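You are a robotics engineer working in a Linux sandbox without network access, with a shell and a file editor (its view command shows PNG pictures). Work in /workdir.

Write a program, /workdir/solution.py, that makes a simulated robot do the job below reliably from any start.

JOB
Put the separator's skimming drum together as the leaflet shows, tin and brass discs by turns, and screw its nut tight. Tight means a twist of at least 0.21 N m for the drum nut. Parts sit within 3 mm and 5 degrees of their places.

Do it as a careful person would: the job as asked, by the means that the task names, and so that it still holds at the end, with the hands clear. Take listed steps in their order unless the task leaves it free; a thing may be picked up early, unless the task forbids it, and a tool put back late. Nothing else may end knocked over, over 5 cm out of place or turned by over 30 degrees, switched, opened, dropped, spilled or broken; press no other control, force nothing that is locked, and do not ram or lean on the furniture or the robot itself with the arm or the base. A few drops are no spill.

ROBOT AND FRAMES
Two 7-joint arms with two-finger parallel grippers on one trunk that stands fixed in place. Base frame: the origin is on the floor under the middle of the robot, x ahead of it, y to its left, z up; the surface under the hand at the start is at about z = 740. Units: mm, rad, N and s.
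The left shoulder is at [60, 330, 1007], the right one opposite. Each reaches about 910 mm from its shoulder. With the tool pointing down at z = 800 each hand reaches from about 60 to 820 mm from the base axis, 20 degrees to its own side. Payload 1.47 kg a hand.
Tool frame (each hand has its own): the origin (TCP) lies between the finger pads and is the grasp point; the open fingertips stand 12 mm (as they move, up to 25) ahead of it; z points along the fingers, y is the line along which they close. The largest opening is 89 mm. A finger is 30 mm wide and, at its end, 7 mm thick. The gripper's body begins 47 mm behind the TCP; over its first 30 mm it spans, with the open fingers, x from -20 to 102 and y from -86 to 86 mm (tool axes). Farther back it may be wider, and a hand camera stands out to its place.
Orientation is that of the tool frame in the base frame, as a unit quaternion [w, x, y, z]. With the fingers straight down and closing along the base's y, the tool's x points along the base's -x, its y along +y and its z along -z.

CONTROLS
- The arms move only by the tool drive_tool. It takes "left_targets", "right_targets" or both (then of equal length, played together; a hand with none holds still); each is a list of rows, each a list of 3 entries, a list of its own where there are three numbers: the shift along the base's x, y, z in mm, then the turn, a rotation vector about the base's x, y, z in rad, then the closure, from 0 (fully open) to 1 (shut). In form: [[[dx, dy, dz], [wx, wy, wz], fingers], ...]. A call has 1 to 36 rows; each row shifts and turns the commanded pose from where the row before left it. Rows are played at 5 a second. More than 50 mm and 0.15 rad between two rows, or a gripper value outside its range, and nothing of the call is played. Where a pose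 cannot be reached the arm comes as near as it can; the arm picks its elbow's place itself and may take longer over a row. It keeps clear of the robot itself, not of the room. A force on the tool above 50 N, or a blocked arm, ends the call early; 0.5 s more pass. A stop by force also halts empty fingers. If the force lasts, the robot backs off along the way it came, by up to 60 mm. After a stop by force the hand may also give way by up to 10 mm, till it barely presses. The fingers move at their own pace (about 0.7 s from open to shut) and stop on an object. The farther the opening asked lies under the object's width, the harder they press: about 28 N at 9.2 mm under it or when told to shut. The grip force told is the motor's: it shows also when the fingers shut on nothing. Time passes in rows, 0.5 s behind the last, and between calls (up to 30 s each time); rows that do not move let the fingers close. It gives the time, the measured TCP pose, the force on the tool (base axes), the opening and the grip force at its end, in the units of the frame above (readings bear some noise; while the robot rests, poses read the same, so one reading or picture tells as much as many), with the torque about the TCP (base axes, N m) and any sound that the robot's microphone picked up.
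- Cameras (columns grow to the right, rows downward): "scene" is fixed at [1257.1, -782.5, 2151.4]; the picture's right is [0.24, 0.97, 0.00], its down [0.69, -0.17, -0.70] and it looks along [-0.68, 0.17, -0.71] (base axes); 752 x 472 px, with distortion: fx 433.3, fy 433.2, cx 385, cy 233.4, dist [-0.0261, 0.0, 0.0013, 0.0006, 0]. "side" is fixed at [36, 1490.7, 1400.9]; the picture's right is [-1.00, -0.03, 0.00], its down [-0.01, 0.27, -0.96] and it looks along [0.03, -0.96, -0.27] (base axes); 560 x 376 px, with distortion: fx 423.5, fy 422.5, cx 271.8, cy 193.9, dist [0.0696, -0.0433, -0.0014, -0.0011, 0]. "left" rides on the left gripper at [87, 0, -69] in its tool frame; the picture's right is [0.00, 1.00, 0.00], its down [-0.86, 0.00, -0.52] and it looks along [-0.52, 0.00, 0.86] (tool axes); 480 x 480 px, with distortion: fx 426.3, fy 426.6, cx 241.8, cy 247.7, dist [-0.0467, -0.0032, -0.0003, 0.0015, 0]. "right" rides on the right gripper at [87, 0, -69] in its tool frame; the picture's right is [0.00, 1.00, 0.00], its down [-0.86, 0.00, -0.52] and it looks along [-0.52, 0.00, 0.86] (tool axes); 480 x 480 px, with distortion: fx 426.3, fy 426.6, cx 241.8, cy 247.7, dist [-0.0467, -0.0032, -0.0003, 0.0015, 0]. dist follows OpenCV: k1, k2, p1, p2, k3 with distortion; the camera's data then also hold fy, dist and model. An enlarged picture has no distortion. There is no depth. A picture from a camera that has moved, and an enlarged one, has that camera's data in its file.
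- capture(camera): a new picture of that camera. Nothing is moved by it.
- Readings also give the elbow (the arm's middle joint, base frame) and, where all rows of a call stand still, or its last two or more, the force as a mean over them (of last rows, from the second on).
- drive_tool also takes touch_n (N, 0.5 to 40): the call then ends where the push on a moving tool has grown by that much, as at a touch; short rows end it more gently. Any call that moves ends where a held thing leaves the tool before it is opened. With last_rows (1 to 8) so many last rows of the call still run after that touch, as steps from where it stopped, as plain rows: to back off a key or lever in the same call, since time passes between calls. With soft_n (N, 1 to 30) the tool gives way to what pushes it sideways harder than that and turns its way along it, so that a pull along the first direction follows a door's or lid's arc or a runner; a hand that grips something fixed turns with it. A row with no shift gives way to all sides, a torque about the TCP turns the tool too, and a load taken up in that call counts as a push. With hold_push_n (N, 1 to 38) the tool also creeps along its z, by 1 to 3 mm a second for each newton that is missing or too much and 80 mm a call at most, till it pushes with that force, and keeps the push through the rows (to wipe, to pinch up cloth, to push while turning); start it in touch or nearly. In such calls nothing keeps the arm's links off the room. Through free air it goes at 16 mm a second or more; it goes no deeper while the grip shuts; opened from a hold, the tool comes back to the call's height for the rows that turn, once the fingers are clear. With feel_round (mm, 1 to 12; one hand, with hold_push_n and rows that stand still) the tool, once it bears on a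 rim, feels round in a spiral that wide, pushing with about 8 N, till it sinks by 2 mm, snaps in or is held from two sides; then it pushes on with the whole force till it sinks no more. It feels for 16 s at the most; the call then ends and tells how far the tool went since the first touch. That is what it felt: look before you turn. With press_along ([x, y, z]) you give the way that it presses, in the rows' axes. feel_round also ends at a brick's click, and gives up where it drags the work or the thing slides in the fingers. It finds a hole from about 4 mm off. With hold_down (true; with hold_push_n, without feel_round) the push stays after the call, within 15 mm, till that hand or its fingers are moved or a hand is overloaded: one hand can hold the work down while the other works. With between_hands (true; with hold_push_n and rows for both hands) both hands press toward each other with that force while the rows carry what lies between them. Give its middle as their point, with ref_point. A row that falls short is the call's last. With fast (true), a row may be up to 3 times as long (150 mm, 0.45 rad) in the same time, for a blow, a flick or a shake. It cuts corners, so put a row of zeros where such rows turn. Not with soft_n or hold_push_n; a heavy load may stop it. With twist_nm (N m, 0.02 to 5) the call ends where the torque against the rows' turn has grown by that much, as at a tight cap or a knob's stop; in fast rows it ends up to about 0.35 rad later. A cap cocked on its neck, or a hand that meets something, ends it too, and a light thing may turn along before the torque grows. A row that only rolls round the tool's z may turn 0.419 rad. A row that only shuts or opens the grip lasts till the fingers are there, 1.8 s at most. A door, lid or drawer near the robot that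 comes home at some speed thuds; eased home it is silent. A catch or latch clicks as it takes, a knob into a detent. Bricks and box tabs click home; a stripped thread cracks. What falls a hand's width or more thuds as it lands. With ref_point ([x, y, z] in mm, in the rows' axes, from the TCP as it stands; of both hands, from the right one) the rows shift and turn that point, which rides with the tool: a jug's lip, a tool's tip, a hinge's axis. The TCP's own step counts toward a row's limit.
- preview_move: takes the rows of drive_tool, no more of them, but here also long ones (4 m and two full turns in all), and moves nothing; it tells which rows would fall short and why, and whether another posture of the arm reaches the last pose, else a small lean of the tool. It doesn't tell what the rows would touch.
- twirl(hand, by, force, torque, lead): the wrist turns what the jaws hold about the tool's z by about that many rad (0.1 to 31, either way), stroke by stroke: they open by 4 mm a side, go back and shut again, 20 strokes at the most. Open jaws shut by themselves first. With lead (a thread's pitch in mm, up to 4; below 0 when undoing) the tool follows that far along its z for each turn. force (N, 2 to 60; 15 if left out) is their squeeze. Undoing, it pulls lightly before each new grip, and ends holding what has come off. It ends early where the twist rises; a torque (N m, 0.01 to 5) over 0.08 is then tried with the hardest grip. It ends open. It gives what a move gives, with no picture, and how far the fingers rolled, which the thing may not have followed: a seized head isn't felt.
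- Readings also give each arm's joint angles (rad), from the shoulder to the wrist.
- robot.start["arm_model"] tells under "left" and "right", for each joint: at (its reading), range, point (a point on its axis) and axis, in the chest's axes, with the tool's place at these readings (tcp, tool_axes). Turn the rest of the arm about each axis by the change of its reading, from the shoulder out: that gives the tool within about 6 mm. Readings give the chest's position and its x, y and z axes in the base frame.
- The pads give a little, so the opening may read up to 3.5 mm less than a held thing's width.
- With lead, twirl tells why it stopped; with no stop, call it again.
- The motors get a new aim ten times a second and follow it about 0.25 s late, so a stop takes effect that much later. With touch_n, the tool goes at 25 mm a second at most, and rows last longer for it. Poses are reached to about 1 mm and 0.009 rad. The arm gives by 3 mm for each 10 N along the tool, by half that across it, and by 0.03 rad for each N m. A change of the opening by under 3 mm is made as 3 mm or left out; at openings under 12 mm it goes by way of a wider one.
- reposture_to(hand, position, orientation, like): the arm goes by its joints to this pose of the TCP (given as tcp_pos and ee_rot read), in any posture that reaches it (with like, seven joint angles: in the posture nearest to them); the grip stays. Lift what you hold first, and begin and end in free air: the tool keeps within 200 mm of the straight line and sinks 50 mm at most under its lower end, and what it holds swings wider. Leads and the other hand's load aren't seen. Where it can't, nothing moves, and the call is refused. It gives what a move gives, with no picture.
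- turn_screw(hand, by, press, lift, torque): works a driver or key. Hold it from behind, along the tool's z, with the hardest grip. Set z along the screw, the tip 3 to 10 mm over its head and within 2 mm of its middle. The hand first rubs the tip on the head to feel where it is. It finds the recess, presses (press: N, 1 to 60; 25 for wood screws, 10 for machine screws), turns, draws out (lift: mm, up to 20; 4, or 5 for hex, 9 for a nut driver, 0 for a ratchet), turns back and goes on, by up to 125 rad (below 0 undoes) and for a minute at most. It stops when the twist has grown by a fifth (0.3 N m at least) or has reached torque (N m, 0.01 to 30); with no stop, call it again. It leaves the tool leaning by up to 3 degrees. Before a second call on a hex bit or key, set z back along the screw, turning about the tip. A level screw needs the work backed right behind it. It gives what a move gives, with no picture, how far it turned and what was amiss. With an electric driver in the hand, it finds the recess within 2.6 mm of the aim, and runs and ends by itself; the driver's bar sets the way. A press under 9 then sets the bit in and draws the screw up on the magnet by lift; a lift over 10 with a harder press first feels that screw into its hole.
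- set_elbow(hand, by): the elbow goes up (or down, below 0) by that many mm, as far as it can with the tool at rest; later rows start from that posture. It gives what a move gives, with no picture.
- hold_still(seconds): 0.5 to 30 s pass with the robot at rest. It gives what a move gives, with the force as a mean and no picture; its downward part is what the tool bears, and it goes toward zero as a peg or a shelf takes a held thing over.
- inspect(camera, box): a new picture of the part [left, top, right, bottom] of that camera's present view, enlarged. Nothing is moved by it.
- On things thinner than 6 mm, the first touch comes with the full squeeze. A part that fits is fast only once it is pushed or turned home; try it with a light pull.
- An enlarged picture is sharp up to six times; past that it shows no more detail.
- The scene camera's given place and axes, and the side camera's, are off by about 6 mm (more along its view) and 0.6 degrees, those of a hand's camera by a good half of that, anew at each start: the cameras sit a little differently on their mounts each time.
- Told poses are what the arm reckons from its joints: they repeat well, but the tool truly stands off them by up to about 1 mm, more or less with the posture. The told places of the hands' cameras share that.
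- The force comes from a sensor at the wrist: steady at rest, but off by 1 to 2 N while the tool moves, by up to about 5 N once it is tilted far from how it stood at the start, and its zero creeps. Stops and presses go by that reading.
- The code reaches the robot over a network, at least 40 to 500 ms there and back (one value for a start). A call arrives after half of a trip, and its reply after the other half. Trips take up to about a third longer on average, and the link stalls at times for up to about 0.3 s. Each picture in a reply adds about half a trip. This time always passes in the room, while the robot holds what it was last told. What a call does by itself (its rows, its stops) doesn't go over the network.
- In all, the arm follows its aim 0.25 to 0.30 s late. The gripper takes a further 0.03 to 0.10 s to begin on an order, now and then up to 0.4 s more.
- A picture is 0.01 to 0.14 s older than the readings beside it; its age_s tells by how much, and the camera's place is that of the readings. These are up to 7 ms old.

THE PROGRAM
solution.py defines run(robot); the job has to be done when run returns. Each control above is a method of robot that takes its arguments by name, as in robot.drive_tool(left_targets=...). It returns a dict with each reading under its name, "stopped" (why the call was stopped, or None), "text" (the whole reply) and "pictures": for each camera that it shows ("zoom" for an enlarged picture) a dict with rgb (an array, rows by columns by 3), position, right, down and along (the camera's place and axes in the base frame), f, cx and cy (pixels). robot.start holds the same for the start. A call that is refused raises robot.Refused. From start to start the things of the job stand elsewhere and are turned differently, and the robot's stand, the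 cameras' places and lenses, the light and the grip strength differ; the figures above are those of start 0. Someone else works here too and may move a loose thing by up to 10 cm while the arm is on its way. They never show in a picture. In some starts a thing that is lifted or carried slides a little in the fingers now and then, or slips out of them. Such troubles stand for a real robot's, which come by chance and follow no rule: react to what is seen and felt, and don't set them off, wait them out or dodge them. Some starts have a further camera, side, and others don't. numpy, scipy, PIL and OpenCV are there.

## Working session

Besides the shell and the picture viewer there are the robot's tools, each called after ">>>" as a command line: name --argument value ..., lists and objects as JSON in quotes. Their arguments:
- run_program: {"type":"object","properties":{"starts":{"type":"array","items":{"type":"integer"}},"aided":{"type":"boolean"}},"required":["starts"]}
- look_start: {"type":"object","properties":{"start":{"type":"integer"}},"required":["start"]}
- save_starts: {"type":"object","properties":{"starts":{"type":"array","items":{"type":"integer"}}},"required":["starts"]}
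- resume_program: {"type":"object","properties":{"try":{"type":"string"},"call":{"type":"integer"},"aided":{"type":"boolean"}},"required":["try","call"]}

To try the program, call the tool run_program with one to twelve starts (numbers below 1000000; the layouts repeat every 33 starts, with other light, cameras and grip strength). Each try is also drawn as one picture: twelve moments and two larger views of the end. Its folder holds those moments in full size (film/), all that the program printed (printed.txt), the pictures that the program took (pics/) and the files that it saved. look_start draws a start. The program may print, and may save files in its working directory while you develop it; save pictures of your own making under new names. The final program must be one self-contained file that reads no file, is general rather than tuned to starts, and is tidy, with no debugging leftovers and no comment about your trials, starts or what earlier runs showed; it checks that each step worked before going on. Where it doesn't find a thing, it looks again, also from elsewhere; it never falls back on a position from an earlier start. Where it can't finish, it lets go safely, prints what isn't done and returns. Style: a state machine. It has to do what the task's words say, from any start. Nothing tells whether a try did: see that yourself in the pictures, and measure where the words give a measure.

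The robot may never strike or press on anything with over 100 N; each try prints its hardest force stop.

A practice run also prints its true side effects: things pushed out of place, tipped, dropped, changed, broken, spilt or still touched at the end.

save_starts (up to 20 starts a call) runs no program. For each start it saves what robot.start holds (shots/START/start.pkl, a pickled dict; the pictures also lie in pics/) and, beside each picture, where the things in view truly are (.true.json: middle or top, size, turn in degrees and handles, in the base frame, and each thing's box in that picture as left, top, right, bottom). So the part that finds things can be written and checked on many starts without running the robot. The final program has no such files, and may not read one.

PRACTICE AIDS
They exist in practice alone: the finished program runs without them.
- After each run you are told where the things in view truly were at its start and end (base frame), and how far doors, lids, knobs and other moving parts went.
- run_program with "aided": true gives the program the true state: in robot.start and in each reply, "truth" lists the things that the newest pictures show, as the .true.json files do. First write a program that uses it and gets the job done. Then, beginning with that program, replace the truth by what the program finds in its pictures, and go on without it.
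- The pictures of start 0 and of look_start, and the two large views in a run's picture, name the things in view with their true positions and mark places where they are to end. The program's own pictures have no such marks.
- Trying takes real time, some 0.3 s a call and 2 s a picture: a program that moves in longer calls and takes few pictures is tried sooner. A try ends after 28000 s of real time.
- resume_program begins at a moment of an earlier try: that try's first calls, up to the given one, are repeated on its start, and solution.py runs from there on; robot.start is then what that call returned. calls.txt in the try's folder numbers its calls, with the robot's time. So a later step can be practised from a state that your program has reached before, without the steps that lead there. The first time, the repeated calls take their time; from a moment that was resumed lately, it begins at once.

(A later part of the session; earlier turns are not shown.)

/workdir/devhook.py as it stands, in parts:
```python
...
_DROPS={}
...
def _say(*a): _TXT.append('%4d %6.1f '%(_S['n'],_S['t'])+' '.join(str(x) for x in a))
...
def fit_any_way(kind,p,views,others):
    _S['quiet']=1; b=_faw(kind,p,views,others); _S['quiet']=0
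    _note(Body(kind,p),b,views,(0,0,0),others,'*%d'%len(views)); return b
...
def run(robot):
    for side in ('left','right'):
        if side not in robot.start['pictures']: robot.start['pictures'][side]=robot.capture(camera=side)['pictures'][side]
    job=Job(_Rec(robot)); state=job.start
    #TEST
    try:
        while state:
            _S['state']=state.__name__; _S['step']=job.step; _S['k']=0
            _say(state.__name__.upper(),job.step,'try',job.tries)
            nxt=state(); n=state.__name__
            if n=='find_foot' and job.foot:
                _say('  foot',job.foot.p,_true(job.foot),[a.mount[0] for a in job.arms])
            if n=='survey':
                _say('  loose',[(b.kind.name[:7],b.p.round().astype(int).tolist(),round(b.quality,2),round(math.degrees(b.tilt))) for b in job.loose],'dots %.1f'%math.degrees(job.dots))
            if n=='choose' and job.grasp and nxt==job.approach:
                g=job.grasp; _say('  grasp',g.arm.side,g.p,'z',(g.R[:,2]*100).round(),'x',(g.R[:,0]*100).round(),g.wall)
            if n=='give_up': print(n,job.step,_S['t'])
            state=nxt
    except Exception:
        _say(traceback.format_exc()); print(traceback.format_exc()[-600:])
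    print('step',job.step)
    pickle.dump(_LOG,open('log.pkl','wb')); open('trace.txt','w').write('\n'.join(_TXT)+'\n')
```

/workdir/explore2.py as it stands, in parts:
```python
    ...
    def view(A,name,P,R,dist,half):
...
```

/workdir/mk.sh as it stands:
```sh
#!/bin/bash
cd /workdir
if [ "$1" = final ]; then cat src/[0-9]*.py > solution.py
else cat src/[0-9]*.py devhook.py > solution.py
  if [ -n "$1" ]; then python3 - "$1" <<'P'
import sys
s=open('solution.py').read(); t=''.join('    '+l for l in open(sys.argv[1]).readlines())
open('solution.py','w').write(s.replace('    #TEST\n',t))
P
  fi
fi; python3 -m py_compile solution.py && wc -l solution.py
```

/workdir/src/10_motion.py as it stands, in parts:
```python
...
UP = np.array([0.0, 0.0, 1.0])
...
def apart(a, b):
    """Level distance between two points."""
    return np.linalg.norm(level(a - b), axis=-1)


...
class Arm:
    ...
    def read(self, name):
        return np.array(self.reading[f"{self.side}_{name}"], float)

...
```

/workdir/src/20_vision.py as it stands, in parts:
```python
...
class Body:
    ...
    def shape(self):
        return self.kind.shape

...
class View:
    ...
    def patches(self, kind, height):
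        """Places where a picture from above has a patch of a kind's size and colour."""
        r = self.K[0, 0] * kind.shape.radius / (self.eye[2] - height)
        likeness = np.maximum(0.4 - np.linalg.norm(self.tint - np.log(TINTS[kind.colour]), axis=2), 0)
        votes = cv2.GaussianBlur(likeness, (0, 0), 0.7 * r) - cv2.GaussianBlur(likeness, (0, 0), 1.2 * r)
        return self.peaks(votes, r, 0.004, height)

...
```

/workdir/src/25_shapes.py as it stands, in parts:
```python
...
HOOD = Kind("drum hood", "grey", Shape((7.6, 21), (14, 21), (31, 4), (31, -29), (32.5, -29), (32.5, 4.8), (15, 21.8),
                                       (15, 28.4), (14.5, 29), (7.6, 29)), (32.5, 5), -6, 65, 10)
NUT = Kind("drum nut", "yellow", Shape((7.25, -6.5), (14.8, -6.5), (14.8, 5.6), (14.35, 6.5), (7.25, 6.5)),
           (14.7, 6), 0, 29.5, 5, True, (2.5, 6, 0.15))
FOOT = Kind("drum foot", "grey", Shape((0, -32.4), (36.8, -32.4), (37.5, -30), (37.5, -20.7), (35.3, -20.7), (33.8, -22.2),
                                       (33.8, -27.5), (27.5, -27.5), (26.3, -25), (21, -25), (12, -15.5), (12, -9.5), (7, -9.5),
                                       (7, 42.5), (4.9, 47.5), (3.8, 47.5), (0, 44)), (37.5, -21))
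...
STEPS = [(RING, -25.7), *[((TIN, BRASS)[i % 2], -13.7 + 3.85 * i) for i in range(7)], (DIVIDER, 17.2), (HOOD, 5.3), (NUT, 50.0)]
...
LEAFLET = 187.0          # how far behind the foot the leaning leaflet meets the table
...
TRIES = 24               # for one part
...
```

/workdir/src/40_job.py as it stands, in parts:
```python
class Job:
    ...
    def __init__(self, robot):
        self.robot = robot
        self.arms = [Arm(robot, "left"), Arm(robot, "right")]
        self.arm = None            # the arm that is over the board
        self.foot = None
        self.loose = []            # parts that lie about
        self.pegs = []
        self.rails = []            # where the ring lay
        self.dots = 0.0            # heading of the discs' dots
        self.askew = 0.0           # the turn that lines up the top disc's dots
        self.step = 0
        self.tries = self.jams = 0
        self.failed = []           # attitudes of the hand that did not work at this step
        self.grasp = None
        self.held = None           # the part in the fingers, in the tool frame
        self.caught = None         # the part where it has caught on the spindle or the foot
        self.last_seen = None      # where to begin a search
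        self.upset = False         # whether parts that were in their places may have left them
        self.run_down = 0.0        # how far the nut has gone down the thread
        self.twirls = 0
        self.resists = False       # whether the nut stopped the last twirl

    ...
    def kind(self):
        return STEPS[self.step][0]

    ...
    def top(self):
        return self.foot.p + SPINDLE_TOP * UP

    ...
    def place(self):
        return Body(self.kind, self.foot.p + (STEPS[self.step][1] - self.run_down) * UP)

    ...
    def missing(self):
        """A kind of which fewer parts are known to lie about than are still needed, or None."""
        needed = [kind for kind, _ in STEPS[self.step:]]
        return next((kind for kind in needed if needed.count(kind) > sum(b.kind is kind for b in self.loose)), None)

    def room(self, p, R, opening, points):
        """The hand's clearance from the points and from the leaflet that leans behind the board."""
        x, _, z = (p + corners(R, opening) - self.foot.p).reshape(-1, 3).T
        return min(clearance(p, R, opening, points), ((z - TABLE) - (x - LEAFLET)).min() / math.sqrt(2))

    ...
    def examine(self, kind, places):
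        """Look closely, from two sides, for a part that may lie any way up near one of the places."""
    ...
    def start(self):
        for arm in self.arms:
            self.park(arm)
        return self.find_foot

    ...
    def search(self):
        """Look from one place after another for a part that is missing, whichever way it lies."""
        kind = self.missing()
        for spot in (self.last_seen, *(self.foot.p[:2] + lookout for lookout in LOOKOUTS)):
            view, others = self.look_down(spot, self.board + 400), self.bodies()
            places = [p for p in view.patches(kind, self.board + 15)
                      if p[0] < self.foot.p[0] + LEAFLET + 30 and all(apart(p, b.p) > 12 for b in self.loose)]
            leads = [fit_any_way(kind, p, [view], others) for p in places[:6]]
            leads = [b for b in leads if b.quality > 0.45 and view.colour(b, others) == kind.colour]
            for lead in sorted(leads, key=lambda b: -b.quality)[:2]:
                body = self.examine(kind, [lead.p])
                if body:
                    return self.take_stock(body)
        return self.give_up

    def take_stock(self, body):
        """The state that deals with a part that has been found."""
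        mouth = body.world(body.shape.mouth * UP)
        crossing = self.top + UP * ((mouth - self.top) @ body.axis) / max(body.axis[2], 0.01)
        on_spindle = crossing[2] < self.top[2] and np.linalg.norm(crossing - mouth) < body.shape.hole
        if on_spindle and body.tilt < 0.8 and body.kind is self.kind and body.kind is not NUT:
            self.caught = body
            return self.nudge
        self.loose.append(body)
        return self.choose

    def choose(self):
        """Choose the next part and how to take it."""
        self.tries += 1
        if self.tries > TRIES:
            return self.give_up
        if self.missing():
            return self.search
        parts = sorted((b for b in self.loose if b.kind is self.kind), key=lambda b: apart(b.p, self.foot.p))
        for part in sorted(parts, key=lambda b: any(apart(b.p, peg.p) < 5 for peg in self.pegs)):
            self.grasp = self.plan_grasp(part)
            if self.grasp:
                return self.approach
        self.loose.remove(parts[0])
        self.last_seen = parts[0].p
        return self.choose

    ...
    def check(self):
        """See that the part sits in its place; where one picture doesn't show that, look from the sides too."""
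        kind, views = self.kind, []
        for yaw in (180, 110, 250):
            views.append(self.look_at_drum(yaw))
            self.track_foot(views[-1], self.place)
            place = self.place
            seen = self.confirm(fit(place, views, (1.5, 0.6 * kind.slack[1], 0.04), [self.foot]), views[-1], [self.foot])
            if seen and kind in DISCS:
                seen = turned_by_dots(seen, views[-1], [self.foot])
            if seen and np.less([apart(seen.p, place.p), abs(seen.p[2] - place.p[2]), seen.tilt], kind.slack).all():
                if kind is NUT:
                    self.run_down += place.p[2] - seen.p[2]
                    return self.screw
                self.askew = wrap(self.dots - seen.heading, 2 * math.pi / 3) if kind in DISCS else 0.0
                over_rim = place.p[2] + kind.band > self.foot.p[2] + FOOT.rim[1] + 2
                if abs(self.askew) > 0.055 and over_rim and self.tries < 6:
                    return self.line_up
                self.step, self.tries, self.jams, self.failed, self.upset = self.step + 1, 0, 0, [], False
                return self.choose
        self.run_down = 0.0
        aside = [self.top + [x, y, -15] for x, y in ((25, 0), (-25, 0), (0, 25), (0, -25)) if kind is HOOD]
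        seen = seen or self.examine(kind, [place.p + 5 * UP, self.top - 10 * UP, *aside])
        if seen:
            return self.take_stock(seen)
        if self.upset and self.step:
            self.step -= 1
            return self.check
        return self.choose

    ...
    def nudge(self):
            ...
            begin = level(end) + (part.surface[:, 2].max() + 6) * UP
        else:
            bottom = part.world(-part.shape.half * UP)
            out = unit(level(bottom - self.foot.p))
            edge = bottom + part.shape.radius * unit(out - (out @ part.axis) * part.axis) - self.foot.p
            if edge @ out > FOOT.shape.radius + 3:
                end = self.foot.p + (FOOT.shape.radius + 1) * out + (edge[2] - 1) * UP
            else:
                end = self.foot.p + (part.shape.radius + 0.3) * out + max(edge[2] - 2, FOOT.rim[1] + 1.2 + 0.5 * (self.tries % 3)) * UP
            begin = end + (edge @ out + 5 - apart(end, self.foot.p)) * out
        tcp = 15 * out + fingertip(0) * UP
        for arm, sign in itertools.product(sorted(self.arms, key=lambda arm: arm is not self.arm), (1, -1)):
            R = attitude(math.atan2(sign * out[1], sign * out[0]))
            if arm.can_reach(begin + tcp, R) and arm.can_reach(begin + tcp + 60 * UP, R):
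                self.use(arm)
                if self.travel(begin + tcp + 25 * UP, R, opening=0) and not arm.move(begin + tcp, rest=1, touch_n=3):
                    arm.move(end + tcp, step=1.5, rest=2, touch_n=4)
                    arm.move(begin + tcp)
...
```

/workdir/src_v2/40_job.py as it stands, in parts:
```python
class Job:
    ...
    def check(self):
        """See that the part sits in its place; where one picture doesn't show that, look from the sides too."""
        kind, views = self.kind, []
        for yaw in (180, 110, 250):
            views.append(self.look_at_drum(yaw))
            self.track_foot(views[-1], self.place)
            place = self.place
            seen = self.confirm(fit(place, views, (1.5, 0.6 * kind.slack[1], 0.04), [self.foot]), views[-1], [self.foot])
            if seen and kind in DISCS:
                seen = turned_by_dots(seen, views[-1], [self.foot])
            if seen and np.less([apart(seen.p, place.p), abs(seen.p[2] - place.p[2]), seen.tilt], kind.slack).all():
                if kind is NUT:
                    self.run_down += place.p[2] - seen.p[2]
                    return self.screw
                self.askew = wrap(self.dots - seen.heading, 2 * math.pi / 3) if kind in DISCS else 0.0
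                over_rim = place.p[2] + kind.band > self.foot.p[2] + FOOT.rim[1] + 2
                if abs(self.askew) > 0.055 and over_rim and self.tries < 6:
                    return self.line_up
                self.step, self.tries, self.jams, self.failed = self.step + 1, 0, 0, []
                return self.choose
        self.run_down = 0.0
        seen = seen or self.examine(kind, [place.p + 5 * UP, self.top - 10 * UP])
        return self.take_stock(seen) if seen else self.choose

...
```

```bash
cd /workdir && awk '$1>=230 && $1<=320' runs/049_start205/trace.txt | cut -c1-190 | head -120; cat runs/049_start205/printed.txt | head -40
```

```text
 230  412.2     drive_tool right [760.5, -159.4, 785.5] F [0.2, 0.0, 0.1] w 64.4 gf 27.9   
 230  412.2 LIFT 9 try 1
 231  413.6     drive_tool right [760.2, -159.4, 815.1] F [0.1, -0.3, -0.5] w 64.4 gf 27.6   
 232  415.3     drive_tool right [760.4, -159.4, 892.7] F [0.1, -0.3, -0.5] w 64.4 gf 27.2   
 232  415.3 CARRY 9 try 1
 233  419.4    yaws [(786, -93), (790, -93), (793, -91), (797, -91), (801, -92), (806, -93), (810, -94), (818, -93)]
 233  419.4     drive_tool right [604.0, 10.4, 897.9] F [-0.1, -0.4, 0.1] w 55.6 gf 0.0 induced drop  
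 233  419.4 LOST 9 try 1
 234  421.4 CHECK 9 try 0
 236  422.9   pic 59 drum foot [600.1  10.1 799.6] d [ 0.8 -0.3  0.7] tilt 0.0 q 0.38 grey err [ 0.1  0.1 -0.4] (tilt 0 yaw -90.0)
 236  422.9   pic 59 drum foot [600.1  10.1 799.7] d [ 0.7 -0.3  0.7] tilt 0.0 q 0.39 grey err [ 0.1  0.1 -0.3] (tilt 0 yaw -90.0)
 236  422.9   pic 59 drum hood [600.9  11.5 803.3] d [ 1.5  1.1 -0.9] tilt 2.0 q 0.16 grey err [-25.1  25.5 -33.7] (tilt 59 yaw -60.0)
 238  426.8   pic 60 drum foot [599.   10.6 798.6] d [-0.4  0.2 -0.3] tilt 0.0 q 0.32 grey err [-1.   0.6 -1.4] (tilt 0 yaw -90.0)
 238  426.8   pic 60 drum foot [598.9  10.7 798.5] d [-0.5  0.3 -0.4] tilt 0.0 q 0.32 grey err [-1.1  0.7 -1.5] (tilt 0 yaw -90.0)
 238  426.8   pic 59 drum hood [599.6  10.7 802. ] d [ 0.2  0.4 -2.2] tilt 2.1 q 0.12 grey err [-26.4  24.7 -35. ] (tilt 59 yaw -60.0)
 240  432.7   pic 61 drum foot [599.6  10.3 799. ] d [ 0.3 -0.   0.1] tilt 0.0 q 0.58 grey err [-0.4  0.3 -1. ] (tilt 0 yaw -90.0)
 240  432.7   pic 59 drum hood [600.   10.6 804.3] d [ 0.4  0.2 -0.1] tilt 1.6 q 0.16 grey err [-26.   24.6 -32.7] (tilt 59 yaw -60.0)
 244  439.3   pic*2 62 drum hood [597.   12.  782.1] d [ -2.6   1.7 -27.2] tilt 91.1 q 0.33 grey err [-29.   26.  -54.9] (tilt 59 yaw -60.0)
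 244  439.3   pic*2 62 drum hood [604.4   8.6 804.9] d [  4.7  -1.7 -31.6] tilt 16.1 q 0.25 grey err [-21.6  22.6 -32.1] (tilt 59 yaw -60.0)
 244  439.3   pic*2 62 drum hood [622.5  19.4 833.4] d [-2.1  9.1  1.8] tilt 108.4 q 0.27 grey err [-3.5 33.4 -3.6] (tilt 59 yaw -60.0)
 244  439.3   pic*2 62 drum hood [564.9  13.6 825.6] d [-9.7  3.2 -5.9] tilt 90.4 q 0.25 grey err [-61.1  27.6 -11.4] (tilt 59 yaw -60.0)
 244  439.3   pic*2 62 drum hood [595.8  20.1 842.8] d [ -3.9 -15.3  11.2] tilt 95.5 q 0.25 grey err [-30.2  34.1   5.8] (tilt 59 yaw -60.0)
 244  439.3   pic*2 62 drum hood [603.8 -10.8 819.2] d [  4.1   3.9 -12.4] tilt 92.7 q 0.29 grey err [-22.2   3.2 -17.8] (tilt 59 yaw -60.0)
 244  439.3 CHOOSE 9 try 0
 244  439.3 SEARCH 9 try 1
 246  472.2   pic*1 64 drum hood [628.4 -17.6 768.3] d [ 4.7 -3.5  2.2] tilt 25.0 q 0.36 grey err [  2.4  -3.6 -68.7] (tilt 59 yaw -60.0)
 246  472.2   pic*1 64 drum hood [ 484.9 -201.6  766. ] d [0. 0. 0.] tilt 0.0 q 0.00 grey err [-141.1 -187.6  -71. ] (tilt 59 yaw -60.0)
 246  472.2   pic*1 64 drum hood [472.8 184.2 772.2] d [-0.6  7.9  6.2] tilt 83.4 q 0.41 grey err [-153.2  198.2  -64.8] (tilt 59 yaw -60.0)
 246  472.2   pic*1 64 drum hood [597.4 184.9 768.1] d [-1.1  4.1  2. ] tilt 91.4 q 0.31 grey err [-28.6 198.9 -68.9] (tilt 59 yaw -60.0)
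 246  472.2   pic*1 64 drum hood [ 692.6 -139.6  760.5] d [ 2.3 -1.1 -5.6] tilt 105.1 q 0.20 grey err [  66.6 -125.6  -76.5] (tilt 59 yaw -60.0)
 246  472.2   pic*1 64 drum hood [ 599.6 -142.8  769.8] d [2.9 8.4 3.7] tilt 87.1 q 0.27 grey err [ -26.4 -128.8  -67.2] (tilt 59 yaw -60.0)
 248  482.2   pic*1 65 drum hood [605.7  13.  769.6] d [-0.4 -5.1  3.6] tilt 120.0 q 0.51 grey err [-20.3  27.  -67.4] (tilt 59 yaw -60.0)
 248  482.2   pic*1 65 drum hood [ 497.8 -342.3  766. ] d [0. 0. 0.] tilt 0.0 q 0.00 None err [-128.2 -328.3  -71. ] (tilt 59 yaw -60.0)
 248  482.2   pic*1 65 drum hood [ 537.9 -297.1  760.5] d [10.6 16.3 -5.6] tilt 70.7 q 0.25 grey err [ -88.1 -283.1  -76.5] (tilt 59 yaw -60.0)
 248  482.2   pic*1 65 drum hood [ 694.9 -128.9  746.2] d [  2.4   1.9 -19.8] tilt 95.6 q 0.25 grey err [  68.9 -114.9  -90.8] (tilt 59 yaw -60.0)
 248  482.2   pic*1 65 drum hood [ 502.2 -123.6  766.4] d [-3.4  5.1  0.4] tilt 126.9 q 0.24 grey err [-123.8 -109.6  -70.6] (tilt 59 yaw -60.0)
 248  482.2   pic*1 65 drum hood [715.4  16.2 767.9] d [-3.6 -3.1  1.9] tilt 63.2 q 0.22 grey err [ 89.4  30.2 -69.1] (tilt 59 yaw -60.0)
 252  494.1   pic*2 66 drum hood [604.1  -0.2 789.6] d [ -1.5 -13.1  20. ] tilt 89.0 q 0.27 grey err [-21.9  13.8 -47.4] (tilt 59 yaw -60.0)
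 255  504.9   pic*1 68 drum hood [613.8 -57.7 761.5] d [ 7.9  6.3 -4.6] tilt 137.8 q 0.51 grey err [-12.2 -43.7 -75.5] (tilt 59 yaw -60.0)
 255  504.9   pic*1 68 drum hood [521.7 -38.  766. ] d [0. 0. 0.] tilt 0.0 q 0.00 grey err [-104.3  -24.   -71. ] (tilt 59 yaw -60.0)
 255  504.9   pic*1 68 drum hood [529.8 314.4 767. ] d [-8.6  3.9  1. ] tilt 94.8 q 0.22 grey err [-96.2 328.4 -70. ] (tilt 59 yaw -60.0)
 255  504.9   pic*1 68 drum hood [610.9 169.1 760.6] d [ 8.3 -3.4 -5.5] tilt 97.9 q 0.29 grey err [-15.1 183.1 -76.4] (tilt 59 yaw -60.0)
 255  504.9   pic*1 68 drum hood [707.4  68.8 769.4] d [-4.2 14.6  3.4] tilt 118.8 q 0.20 grey err [ 81.4  82.8 -67.6] (tilt 59 yaw -60.0)
 255  504.9   pic*1 68 drum hood [608.5  74.4 777.7] d [ -9.4 -11.4  11.7] tilt 73.9 q 0.33 grey err [-17.5  88.4 -59.3] (tilt 59 yaw -60.0)
 260  520.3   pic*2 69 drum hood [615.6 -64.3 773.4] d [ 1.8 -6.6 11.9] tilt 101.9 q 0.20 grey err [-10.4 -50.3 -63.6] (tilt 59 yaw -60.0)
 262  526.9   pic*1 71 drum hood [637.8 -16.8 776.2] d [11.3 -2.4 10.2] tilt 58.4 q 0.37 grey err [ 11.8  -2.8 -60.8] (tilt 59 yaw -60.0)
 262  526.9   pic*1 71 drum hood [806.3 100.8 765.9] d [-6.7  2.4 -0.1] tilt 91.1 q 0.29 grey err [180.3 114.8 -71.1] (tilt 59 yaw -60.0)
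 262  526.9   pic*1 71 drum hood [ 479.5 -201.8  766. ] d [0. 0. 0.] tilt 0.0 q 0.00 grey err [-146.5 -187.8  -71. ] (tilt 59 yaw -60.0)
 262  526.9   pic*1 71 drum hood [459.6 183.7 773.5] d [0.  8.6 7.5] tilt 87.5 q 0.54 grey err [-166.4  197.7  -63.5] (tilt 59 yaw -60.0)
 262  526.9   pic*1 71 drum hood [799.5 -79.  763.5] d [-14.3  -7.4  -2.5] tilt 145.7 q 0.32 grey err [173.5 -65.  -73.5] (tilt 59 yaw -60.0)
 262  526.9   pic*1 71 drum hood [599.8 175.4 772.9] d [ 1.9 -4.6  6.8] tilt 89.1 q 0.32 grey err [-26.2 189.4 -64.1] (tilt 59 yaw -60.0)
 267  543.5   pic*2 72 drum hood [475.  180.6 771.4] d [15.4 -3.1 -2.1] tilt 117.3 q 0.14 grey err [-151.   194.6  -65.6] (tilt 59 yaw -60.0)
 270  552.0   pic*1 74 drum hood [425.  -48.7 770.8] d [1.8 6.6 4.7] tilt 86.1 q 0.37 grey err [-201.   -34.7  -66.2] (tilt 59 yaw -60.0)
 270  552.0   pic*1 74 drum hood [ 436.6 -432.9  766. ] d [0. 0. 0.] tilt 0.0 q 0.00 grey err [-189.4 -418.9  -71. ] (tilt 59 yaw -60.0)
 270  552.0   pic*1 74 drum hood [722.1  -1.7 768.3] d [3.4 0.5 2.2] tilt 65.0 q 0.35 grey err [ 96.1  12.3 -68.7] (tilt 59 yaw -60.0)
 270  552.0   pic*1 74 drum hood [732.2 -81.2 770.2] d [13.1 -8.6  4.2] tilt 60.3 q 0.25 grey err [106.2 -67.2 -66.8] (tilt 59 yaw -60.0)
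 270  552.0   pic*1 74 drum hood [596.3  13.4 775.2] d [14.7 14.6  9.2] tilt 133.1 q 0.49 grey err [-29.7  27.4 -61.8] (tilt 59 yaw -60.0)
 270  552.0   pic*1 74 drum hood [ 673.3 -136.1  765.3] d [-14.7  -0.5  -0.8] tilt 93.5 q 0.24 grey err [  47.3 -122.1  -71.7] (tilt 59 yaw -60.0)
 274  564.4   pic*2 75 drum hood [597.4  13.  783. ] d [ 1.1 -0.4  7.8] tilt 94.7 q 0.32 grey err [-28.6  27.  -54. ] (tilt 59 yaw -60.0)
 277  575.1   pic*1 77 drum hood [425.6  26.9 766. ] d [0. 0. 0.] tilt 0.0 q 0.00 grey err [-200.4   40.9  -71. ] (tilt 59 yaw -60.0)
 277  575.1   pic*1 77 drum hood [413.2 408.8 768.2] d [0.8 6.1 2.2] tilt 106.4 q 0.25 grey err [-212.8  422.8  -68.8] (tilt 59 yaw -60.0)
 277  575.1   pic*1 77 drum hood [615.5 179.9 766. ] d [16.5 -1.7 -0. ] tilt 87.3 q 0.29 grey err [-10.5 193.9 -71. ] (tilt 59 yaw -60.0)
 277  575.1   pic*1 77 drum hood [719.5  64.5 762.3] d [ 1.5  4.2 -3.8] tilt 48.2 q 0.28 grey err [ 93.5  78.5 -74.7] (tilt 59 yaw -60.0)
 277  575.1   pic*1 77 drum hood [768.7 180.  769.5] d [ -5.  -13.9   3.5] tilt 120.1 q 0.43 grey err [142.7 194.  -67.5] (tilt 59 yaw -60.0)
 277  575.1   pic*1 77 drum hood [530.9 256.5 760.5] d [ 11.1 -15.7  -5.5] tilt 86.0 q 0.32 grey err [-95.1 270.5 -76.5] (tilt 59 yaw -60.0)
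 279  584.3   pic*1 78 drum hood [593.9 -17.4 772.7] d [ 2.7 -2.8  6.6] tilt 73.1 q 0.36 grey err [-32.1  -3.4 -64.3] (tilt 59 yaw -60.0)
 279  584.3   pic*1 78 drum hood [599.3 175.3 766.5] d [1.6 3.4 0.4] tilt 83.5 q 0.39 grey err [-26.7 189.3 -70.5] (tilt 59 yaw -60.0)
 279  584.3   pic*1 78 drum hood [ 529.6 -203.6  766. ] d [0. 0. 0.] tilt 0.0 q 0.00 None err [ -96.4 -189.6  -71. ] (tilt 59 yaw -60.0)
 279  584.3   pic*1 78 drum hood [ 580.5 -178.6  777.5] d [-1.4 -4.2 11.4] tilt 22.8 q 0.00 None err [ -45.5 -164.6  -59.5] (tilt 59 yaw -60.0)
 279  584.3   pic*1 78 drum hood [720.4  79.  778.3] d [ 3.7 28.2 12.2] tilt 76.1 q 0.28 grey err [ 94.4  93.  -58.7] (tilt 59 yaw -60.0)
 279  584.3   pic*1 78 drum hood [686.  186.4 757.9] d [-11.3   2.7  -8.1] tilt 86.6 q 0.32 grey err [ 60.  200.4 -79.1] (tilt 59 yaw -60.0)
 282  595.3   pic*1 79 drum hood [ 590.9 -153.8  768.5] d [-3.7  9.6  2.4] tilt 83.0 q 0.41 grey err [ -35.1 -139.8  -68.5] (tilt 59 yaw -60.0)
 282  595.3   pic*1 79 drum hood [ 519.3 -542.2  766. ] d [0. 0. 0.] tilt 0.0 q 0.00 grey err [-106.7 -528.2  -71. ] (tilt 59 yaw -60.0)
 282  595.3   pic*1 79 drum hood [ 696.4 -109.1  768.2] d [-9.4 -0.4  2.2] tilt 102.0 q 0.18 grey err [ 70.4 -95.1 -68.8] (tilt 59 yaw -60.0)
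 282  595.3   pic*1 79 drum hood [ 643.8 -272.8  775.8] d [ 4.5 12.9  9.7] tilt 91.8 q 0.23 grey err [  17.8 -258.8  -61.2] (tilt 59 yaw -60.0)
 282  595.3   pic*1 79 drum hood [ 511.6 -244.4  771.4] d [ 0.7 34.4  5.3] tilt 81.4 q 0.26 grey err [-114.4 -230.4  -65.6] (tilt 59 yaw -60.0)
 285  604.2   pic*1 80 drum hood [584.5 158.  766. ] d [0. 0. 0.] tilt 0.0 q 0.00 grey err [-41.5 172.  -71. ] (tilt 59 yaw -60.0)
 285  604.2   pic*1 80 drum hood [577.2 517.4 766.3] d [-0.8  2.9  0.2] tilt 96.7 q 0.16 grey err [-48.8 531.4 -70.7] (tilt 59 yaw -60.0)
 285  604.2   pic*1 80 drum hood [504.9 266.8 767.7] d [ -3.6 -15.4   1.6] tilt 65.2 q 0.44 grey err [-121.1  280.8  -69.3] (tilt 59 yaw -60.0)
 285  604.2   pic*1 80 drum hood [737.1 322.4 765. ] d [-1.   1.9 -1. ] tilt 87.7 q 0.21 grey err [111.1 336.4 -72. ] (tilt 59 yaw -60.0)
 285  604.2   pic*1 80 drum hood [585.5 267.2 774.5] d [ -8.3 -22.7   8.4] tilt 117.7 q 0.33 grey err [-40.5 281.2 -62.5] (tilt 59 yaw -60.0)
 285  604.2   pic*1 80 drum hood [652.3 277.6 771.6] d [ -6.5 -21.7   5.5] tilt 153.8 q 0.30 grey err [ 26.3 291.6 -65.4] (tilt 59 yaw -60.0)
 288  614.2   pic*1 81 drum hood [ 311.7 -218.9  769.6] d [0.1 7.1 3.5] tilt 91.2 q 0.15 grey err [-314.3 -204.9  -67.4] (tilt 59 yaw -60.0)
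 288  614.2   pic*1 81 drum hood [ 540.3 -588.2  767.8] d [-1.2 -1.1  1.7] tilt 82.6 q 0.49 grey err [ -85.7 -574.2  -69.2] (tilt 59 yaw -60.0)
 288  614.2   pic*1 81 drum hood [ 202.4 -477.   775.9] d [-15.2  -4.2   9.8] tilt 90.4 q 0.38 grey err [-423.6 -463.   -61.1] (tilt 59 yaw -60.0)
 288  614.2   pic*1 81 drum hood [ 204.5 -349.   776.7] d [-13.    8.5  10.7] tilt 120.7 q 0.30 grey err [-421.5 -335.   -60.3] (tilt 59 yaw -60.0)
 288  614.2   pic*1 81 drum hood [ 216.1 -573.8  766.8] d [-1.7 -0.6  0.7] tilt 98.3 q 0.34 grey err [-409.9 -559.8  -70.2] (tilt 59 yaw -60.0)
 288  614.2   pic*1 81 drum hood [ 309.2 -589.1  765.8] d [ 7.4 -7.7 -0.3] tilt 57.5 q 0.68 grey err [-316.8 -575.1  -71.2] (tilt 59 yaw -60.0)
 292  625.5   pic*2 82 drum hood [ 298.1 -596.4  743.4] d [-11.1  -7.3 -22.4] tilt 84.6 q 0.21 grey err [-327.9 -582.4  -93.6] (tilt 59 yaw -60.0)
 296  633.5   pic*2 84 drum hood [ 541.3 -592.4  772.7] d [ 1.  -4.2  4.9] tilt 88.9 q 0.23 grey err [ -84.7 -578.4  -64.3] (tilt 59 yaw -60.0)
 299  640.8   pic*1 86 drum hood [291.3 224.  766. ] d [0. 0. 0.] tilt 0.0 q 0.00 grey err [-334.7  238.   -71. ] (tilt 59 yaw -60.0)
 299  640.8   pic*1 86 drum hood [521.7 608.6 767.7] d [ 3.6 -3.9  1.6] tilt 88.7 q 0.45 grey err [-104.3  622.6  -69.3] (tilt 59 yaw -60.0)
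 299  640.8   pic*1 86 drum hood [216.5 187.6 766. ] d [0. 0. 0.] tilt 0.0 q 0.00 None err [-409.5  201.6  -71. ] (tilt 59 yaw -60.0)
 299  640.8   pic*1 86 drum hood [215.8 599.9 766. ] d [0. 0. 0.] tilt 0.0 q 0.00 grey err [-410.2  613.9  -71. ] (tilt 59 yaw -60.0)
 299  640.8   pic*1 86 drum hood [204.  487.4 774.1] d [-12.    4.2   8. ] tilt 68.9 q 0.46 grey err [-422.   501.4  -62.9] (tilt 59 yaw -60.0)
 299  640.8   pic*1 86 drum hood [601.4 545.1 761.1] d [ 0.7 -0.  -4.9] tilt 111.6 q 0.20 grey err [-24.6 559.1 -75.9] (tilt 59 yaw -60.0)
 303  650.8   pic*2 87 drum hood [200.6 467.9 773.3] d [ -3.4 -19.4  -0.8] tilt 148.9 q 0.22 grey err [-425.4  481.9  -63.7] (tilt 59 yaw -60.0)
 303  650.8 GIVE_UP 9 try 1
 303  650.8 GAVEUP drum hood missing drum hood tries 1
 303  650.8 CHOOSE 9 try 0
 303  650.8   grasp right [771.9 -27.4 782.5] z [ 35.  -0. -94.] x [94.  0. 35.] 0
 303  650.8 APPROACH 9 try 1
 306  661.0   pic 89 drum nut [770.8 -28.9 758.5] d [-0.4 -1.4 -2.8] tilt 0.4 q 0.68 yellow err [-1.2  0.1  0.5] (tilt 0 yaw -86.0)
 308  663.5   pic 90 drum nut [770.9 -28.5 757. ] d [ 0.1  0.4 -1.5] tilt 0.0 q 0.85 yellow err [-1.1  0.5 -1. ] (tilt 0 yaw -86.0)
 308  663.5 CHOOSE 9 try 1
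 308  663.5   grasp right [770.7 -28.5 780.4] z [ 35.   0. -94.] x [94. -0. 35.] 0
 308  663.5 APPROACH 9 try 2
 310  666.2   pic 91 drum nut [769.9 -28.7 754.8] d [-1.  -0.2 -2.2] tilt 0.8 q 0.72 yellow err [-2.1  0.3 -3.2] (tilt 0 yaw -86.0)
 312  668.8   pic 92 drum nut [770.7 -28.8 756.6] d [ 0.8 -0.1  1.8] tilt 0.3 q 0.84 yellow err [-1.3  0.2 -1.4] (tilt 0 yaw -86.0)
 312  668.8 GRIP 9 try 2
 313  670.5     drive_tool right [770.4, -28.3, 803.2] F [0.4, -0.4, -1.0] w 45.6 gf 0.1   
 314  672.1     drive_tool right [769.8, -29.1, 784.9] F [0.2, -0.3, -0.6] w 45.6 gf 0.1   
 315  674.9     drive_tool right [770.6, -29.1, 777.7] F [0.8, -0.1, -0.8] w 45.6 gf 0.2   
 316  677.0    yaws [(786, -93), (789, -93), (793, -92), (797, -92), (801, -92), (806, -94), (810, -94), (818, -93)]
 316  677.0     drive_tool right [770.6, -29.3, 778.4] F [1.0, -1.6, 1.3] w 30.0 gf 26.3   
 316  677.0 LIFT 9 try 2
 317  678.3     drive_tool right [770.3, -29.2, 807.6] F [0.3, -0.1, -1.3] w 30.0 gf 26.1   
 318  681.8     drive_tool right [770.7, -29.2, 887.0] F [0.6, -0.3, -0.7] w 19.6 gf 0.1 induced drop  
 318  681.8 LOST 9 try 2
 319  683.5 CHOOSE 9 try 0
give_up 9 650.8
Not done: drum nut and tightening the nut
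give_up 9 819.2
step 9
```

```bash
cd /workdir && cat dev.py vp.py; nproc; free -g; df -h /workdir | tail -1
```

```text
import glob,json,pickle,os,time,sys
for f in sorted(glob.glob('/workdir/src/[0-9]*.py')): exec(compile(open(f).read(),f,'exec'))
np.set_printoptions(precision=2,suppress=True,linewidth=170)
MOUNT=(np.array([87,0,-70.]),Rotation.from_matrix(np.array([[0,1,0],[-0.856,0,-0.517],[-0.517,0,0.856]]).T).as_matrix())
def mnt(corr): return (MOUNT[0]+MOUNT[1]@corr[:3],MOUNT[1]@turn(corr[3:6]))
def loadpic(f,opening=88.8,corr=np.zeros(6)):
    j=json.load(open(f[:-4]+'.json')); j['rgb']=cv2.imread(f)[:,:,::-1].copy()
    ax=Rotation.from_matrix(np.array([j['right'],j['down'],j['along']]).T).as_matrix()
    R=ax@MOUNT[1].T; return View(j,np.array(j['position'])-R@MOUNT[0],R,opening,mnt(corr))
def mkview(e,corr=None): return View(e['pic'],e['p'],e['R'],float(e['opening']),e.get('mount',MOUNT) if corr is None else mnt(corr))
def draw(v,bodies,others=(),box=None,txt='',size=480):
    if box is None: c=np.array(v.size)/2-0.5; h=v.size[0]/2
    else: c=v.project(box[0]); h=box[1]*v.K[0,0]/np.linalg.norm(box[0]-v.eye)
    z=size/2/h; M=np.array([[z,0,size/2-c[0]*z],[0,z,size/2-c[1]*z]])
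    im=cv2.warpAffine(np.clip(v.rgb,0,255).astype(np.uint8)[:,:,::-1].copy(),M,(size,size),flags=cv2.INTER_CUBIC)
    for b in bodies:
        _,px,_=v.edges(b,[o for o in list(others)+list(bodies) if o is not b])
        for u in px@M[:,:2].T+M[:,2]: cv2.circle(im,tuple(int(t) for t in np.rint(u*16)),16,(255,0,255),-1,cv2.LINE_AA,4)
    cv2.putText(im,txt,(4,16),0,0.5,(0,0,0),3); cv2.putText(im,txt,(4,16),0,0.5,(0,255,255),1)
    return im
def mont(ims,n,name='view/m.png',size=None):
    ims=list(ims)
    if size: ims=[cv2.resize(i,(size,size),interpolation=cv2.INTER_AREA) for i in ims]
    while len(ims)%n: ims.append(np.zeros_like(ims[0]))
    cv2.imwrite(name,np.vstack([np.hstack(ims[i:i+n]) for i in range(0,len(ims),n)]))
from dev import *
KINDS={k.name:k for k in (RING,TIN,BRASS,DIVIDER,HOOD,NUT,FOOT,PEG)}
def show(run,idx,zoom=False):
    log=pickle.load(open(f'runs/{run}/log.pkl','rb')); ims=[]
    for i in idx:
        e=log[i]; v=mkview(e)
        fs=e['fits'][-14:]; bs=[Body(KINDS[f[0]],f[3],f[4]) for f in fs]
        if e['tag']=='find_foot': bs=bs[-1:]
        ims.append(draw(v,bs,txt=f"{i} {e['tag']} "+' '.join('%.2f'%f[5] for f in fs[:3]),box=(bs[0].p,bs[0].shape.radius*1.7) if zoom and bs else None))
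    return ims
if __name__=='__main__':
    ims=[]
    for a in sys.argv[2:]:
        run,idx=a.split(':'); z=idx.endswith('z'); ims+=show(run,[int(i) for i in idx.rstrip('z').split(',')],z)
    mont(ims,int(sys.argv[1]))
2
               total        used        free      shared  buff/cache   available
Mem:               3           0           3           0           0           3
Swap:              0           0           0
/dev/vda        252G  2.3G   79G   3% /
```

```bash
cd /workdir && cat t_ring.txt; echo ----; cat t_deep.txt; echo ----; for n in 204 205 206 207; do grep -E "  foot|  loose" runs/049_start$n/trace.txt | cut -c1-420; done; sed -n 228,236p runs/049_start205/calls.txt | cut -c1-200; cat drops.py
```

```text
_ch=job.choose
def choose():
    return job.finish if job.step==2 else _ch()
job.choose=choose
----
_cl=clearance
globals()['clearance']=lambda *a: 20 if _S['state']=='insert' and job.step in (3,5,8) else _cl(*a)
_ch=job.choose
def choose():
    for k in DISCS: k.depth=6 if job.jams else 14
    HOOD.depth=22
    return _ch()
job.choose=choose
----
  27   65.2   foot [599.8  10.1 799.8] err [-0.2  0.1 -0.2] (tilt 0 yaw -90.0) [array([ 84.2,   2. , -66.1]), array([ 90.1,  -0.9, -70.8])]
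  32   76.6   loose [('sealing', [729, 130, 760], 1.0, 0), ('brass d', [554, -105, 772], 0.93, 0), ('tin dis', [554, 216, 777], 0.91, 0), ('brass d', [554, -195, 771], 0.91, 1), ('tin dis', [554, 125, 777], 0.91, 0), ('brass d', [640, -105, 772], 0.91, 1), ('tin dis', [639, 125, 776], 0.9, 0), ('tin dis', [639, 216, 777], 0.9, 0), ('drum nu', [763, -23, 761], 0.87, 0), ('dividin', [640, -195, 775], 0.86, 0), ('drum h
  27   62.5   foot [599.2   9.7 798.7] err [-0.8 -0.3 -1.3] (tilt 0 yaw -90.0) [array([ 90. ,  -3.8, -67.7]), array([ 87.6,  -3.8, -69.6])]
  32   72.8   loose [('sealing', [730, 130, 758], 1.0, 0), ('drum nu', [771, -27, 761], 0.96, 0), ('tin dis', [554, 125, 774], 0.92, 0), ('brass d', [553, -104, 773], 0.92, 0), ('tin dis', [639, 125, 774], 0.91, 0), ('tin dis', [554, 215, 774], 0.9, 0), ('brass d', [553, -195, 773], 0.9, 0), ('tin dis', [639, 215, 774], 0.89, 0), ('brass d', [638, -104, 774], 0.87, 0), ('dividin', [638, -195, 777], 0.87, 0), ('drum h
  27   58.0   foot [600.3  59.6 800.5] err [ 0.3 -0.4  0.5] (tilt 0 yaw -90.0) [array([ 89. ,  -0. , -71.9]), array([ 83.1,  -2.7, -68.4])]
  32   68.2   loose [('sealing', [731, 179, 758], 1.0, 0), ('brass d', [553, -147, 775], 0.9, 1), ('tin dis', [556, 174, 774], 0.88, 0), ('drum nu', [771, 18, 761], 0.88, 1), ('tin dis', [640, 265, 774], 0.87, 0), ('tin dis', [640, 174, 774], 0.87, 0), ('tin dis', [555, 264, 774], 0.86, 0), ('brass d', [554, -57, 776], 0.84, 1), ('brass d', [639, -56, 775], 0.83, 0), ('dividin', [639, -147, 780], 0.83, 1), ('drum ho'
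  27   54.5   foot [600.2 110.5 800.4] err [0.2 0.5 0.4] (tilt 0 yaw -90.0) [array([ 85.3,   1.3, -66.4]), array([ 85.7,  -2.4, -67.3])]
  32   64.3   loose [('sealing', [731, 230, 759], 1.0, 0), ('brass d', [554, -6, 774], 0.94, 0), ('brass d', [554, -96, 774], 0.92, 0), ('tin dis', [640, 315, 775], 0.92, 0), ('tin dis', [555, 315, 776], 0.91, 0), ('tin dis', [555, 224, 776], 0.91, 0), ('brass d', [639, -5, 774], 0.9, 1), ('tin dis', [640, 225, 775], 0.88, 0), ('drum nu', [775, 62, 761], 0.84, 0), ('dividin', [640, -96, 778], 0.81, 1), ('drum ho', [7
228 406.4 s drive_tool
229 410.1 s drive_tool
230 412.2 s drive_tool
231 413.6 s drive_tool
232 415.3 s drive_tool
233 419.4 s drive_tool
234 421.4 s drive_tool
235 422.9 s drive_tool
236 423.3 s capture
import sys,re,glob,collections
tot=collections.Counter(); 
for d in sorted(x for a in sys.argv[1:] if a[0]!='-' for x in glob.glob(f'runs/{a}_start*')):
    try: L=open(d+'/trace.txt').read().split('\n')
    except FileNotFoundError: print(d,'no trace'); continue
    eps=[]; cur=None; step=None
    for l in L:
        w=l.split()
        if len(w)<3: continue
        if 'induced drop' in l:
            cur=dict(n=int(w[0]),step=step,seq=[],end=int(w[0]),at=re.search(r'\[.*?\]',l).group(0)); eps.append(cur); continue
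        if re.fullmatch(r'[A-Z_]+',w[2]) and w[2]!='GAVEUP' and len(w)>3:
            st=int(w[3])
            if cur and (st!=cur['step']): cur['seq'].append('OK'); cur=None
            step=st
            if cur: cur['seq'].append(w[2][:3].lower()); cur['end']=int(w[0])
        if w[2]=='GAVEUP':
            if cur: cur['seq'].append('GAVEUP '+' '.join(w[3:])); cur=None
            else: print(d,l)
        if 'Traceback' in l: print(d,'CRASH')
    for e in eps:
        bad=any('GAVEUP' in s for s in e['seq']); n=e['end']-e['n']
        tot['drops']+=1; tot['bad']+=bad
        s=' '.join(e['seq']).replace('cho app gri lif','PICK').replace('cho sea','S').replace('car ali ins rel che','PUT')
        s=re.sub(r'((?:\w+ ){1,4}?)\1{2,}',lambda m:'(%s)x%d '%(m.group(1).strip(),len(m.group(0))//len(m.group(1))),s)
        if bad or n>75 or '-v' in sys.argv: print(d[5:],'step',e['step'],'call',e['n'],'+%d'%n,e['at'],s[:330])
print(dict(tot))
```

```bash
cd /workdir && cp -r src src_v3 && python3 - <<'P'
f='src/40_job.py'; s=open(f).read()
def rep(a,b,n=1):
    global s
    assert s.count(a)==n,(a,s.count(a)); s=s.replace(a,b)
rep("""        self.tries = self.jams = 0
""","""        self.tries = [0] * len(STEPS)
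        self.jams = 0              # how often the part has stuck on its way down
""")
rep("""    def room(self, p, R, opening, points):""","""    def may_try(self):
        \"\"\"Count one more try at this step; gives whether there have not been too many.\"\"\"
        self.tries[self.step] += 1
        return self.tries[self.step] <= TRIES

    def room(self, p, R, opening, points):""")
rep("""is missing, whichever way it lies.\"\"\"""","""is missing, whichever way it lies or hangs.\"\"\"""")
rep("""            places = [p for p in view.patches(kind, self.board + 15)
                      if p[0] < self.foot.p[0] + LEAFLET + 30 and all(apart(p, b.p) > 12 for b in self.loose)]
            leads = [fit_any_way(kind, p, [view], others) for p in places[:6]]
""","""            low = [p for p in view.patches(kind, self.board + 15)
                   if p[0] < self.foot.p[0] + LEAFLET + 30 and all(apart(p, b.p) > 12 for b in self.loose)]
            high = [p for p in view.patches(kind, self.top[2] - 12) if apart(p, self.top) < 50]
            leads = [fit_any_way(kind, p, [view], others) for p in low[:6] + high[:2]]
""")
rep("""        if on_spindle and body.tilt < 0.8 and body.kind is self.kind and body.kind is not NUT:
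""","""        take_again = body.kind is NUT or body.kind is HOOD and body.p[2] > self.place.p[2] + 8
        if on_spindle and body.tilt < 0.8 and body.kind is self.kind and not take_again:
""")
rep("""        self.tries += 1
        if self.tries > TRIES:
            return self.give_up
        if self.missing():""","""        if not self.may_try():
            return self.give_up
        if self.missing():""")
rep("""over_rim and self.tries < 6:""","""over_rim and self.tries[self.step] < 6:""")
rep("""                self.step, self.tries, self.jams, self.failed, self.upset = self.step + 1, 0, 0, [], False
""","""                self.step, self.jams, self.failed, self.upset = self.step + 1, 0, [], False
""")
rep("""        aside = [self.top + [x, y, -15] for x, y in ((25, 0), (-25, 0), (0, 25), (0, -25)) if kind is HOOD]
        seen = seen or self.examine(kind, [place.p + 5 * UP, self.top - 10 * UP, *aside])
""","""        seen = seen or self.examine(kind, [place.p + 5 * UP, self.top - 10 * UP])
""")
rep("""        self.tries += 1
        p = self.place.p + (kind.band""","""        self.tries[self.step] += 1
        p = self.place.p + (kind.band""")
rep("""        self.tries += 1
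        part = self.caught
        if self.tries > TRIES:
            return self.give_up
""","""        if not self.may_try():
            return self.give_up
        part = self.caught
""")
rep("""                end = self.foot.p + (part.shape.radius + 0.3) * out + max(edge[2] - 2, FOOT.rim[1] + 1.2 + 0.5 * (self.tries % 3)) * UP
""","""                lowest = FOOT.rim[1] + 1.2 + 0.5 * (self.tries[self.step] % 3)
                end = self.foot.p + (part.shape.radius + 0.3) * out + max(edge[2] - 2, lowest) * UP
""")
open(f,'w').write(s)
P
sed -i "s/_say(state.__name__.upper(),job.step,'try',job.tries)/_say(state.__name__.upper(),job.step,'try',job.tries[min(job.step,len(job.tries)-1)])/" devhook.py
cat > t_drop6.txt <<'E'
_r=_random.Random(round(float(robot.start['left_tcp_pos'][0])*10))
_h=lambda:_r.choice([('carry',1,_r.uniform(.45,.75)),('carry',1,_r.uniform(.5,.8)),('carry',1,_r.uniform(.6,.9))])
_DROPS[9]=[_h() for _ in range(9)]
_ch=job.choose
def choose():
    if job.step==10:
        if not _DROPS[9]: return job.finish
        job.step=9; job.loose.append(job.place); _say('AGAIN')
    return _ch()
job.choose=choose
_lost=job.lost
def lost():
    job.tries=[0]*11; job.failed=[]; return _lost()
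job.lost=lost
E
./mk.sh t_drop6.txt
```

```text
1334 solution.py
```

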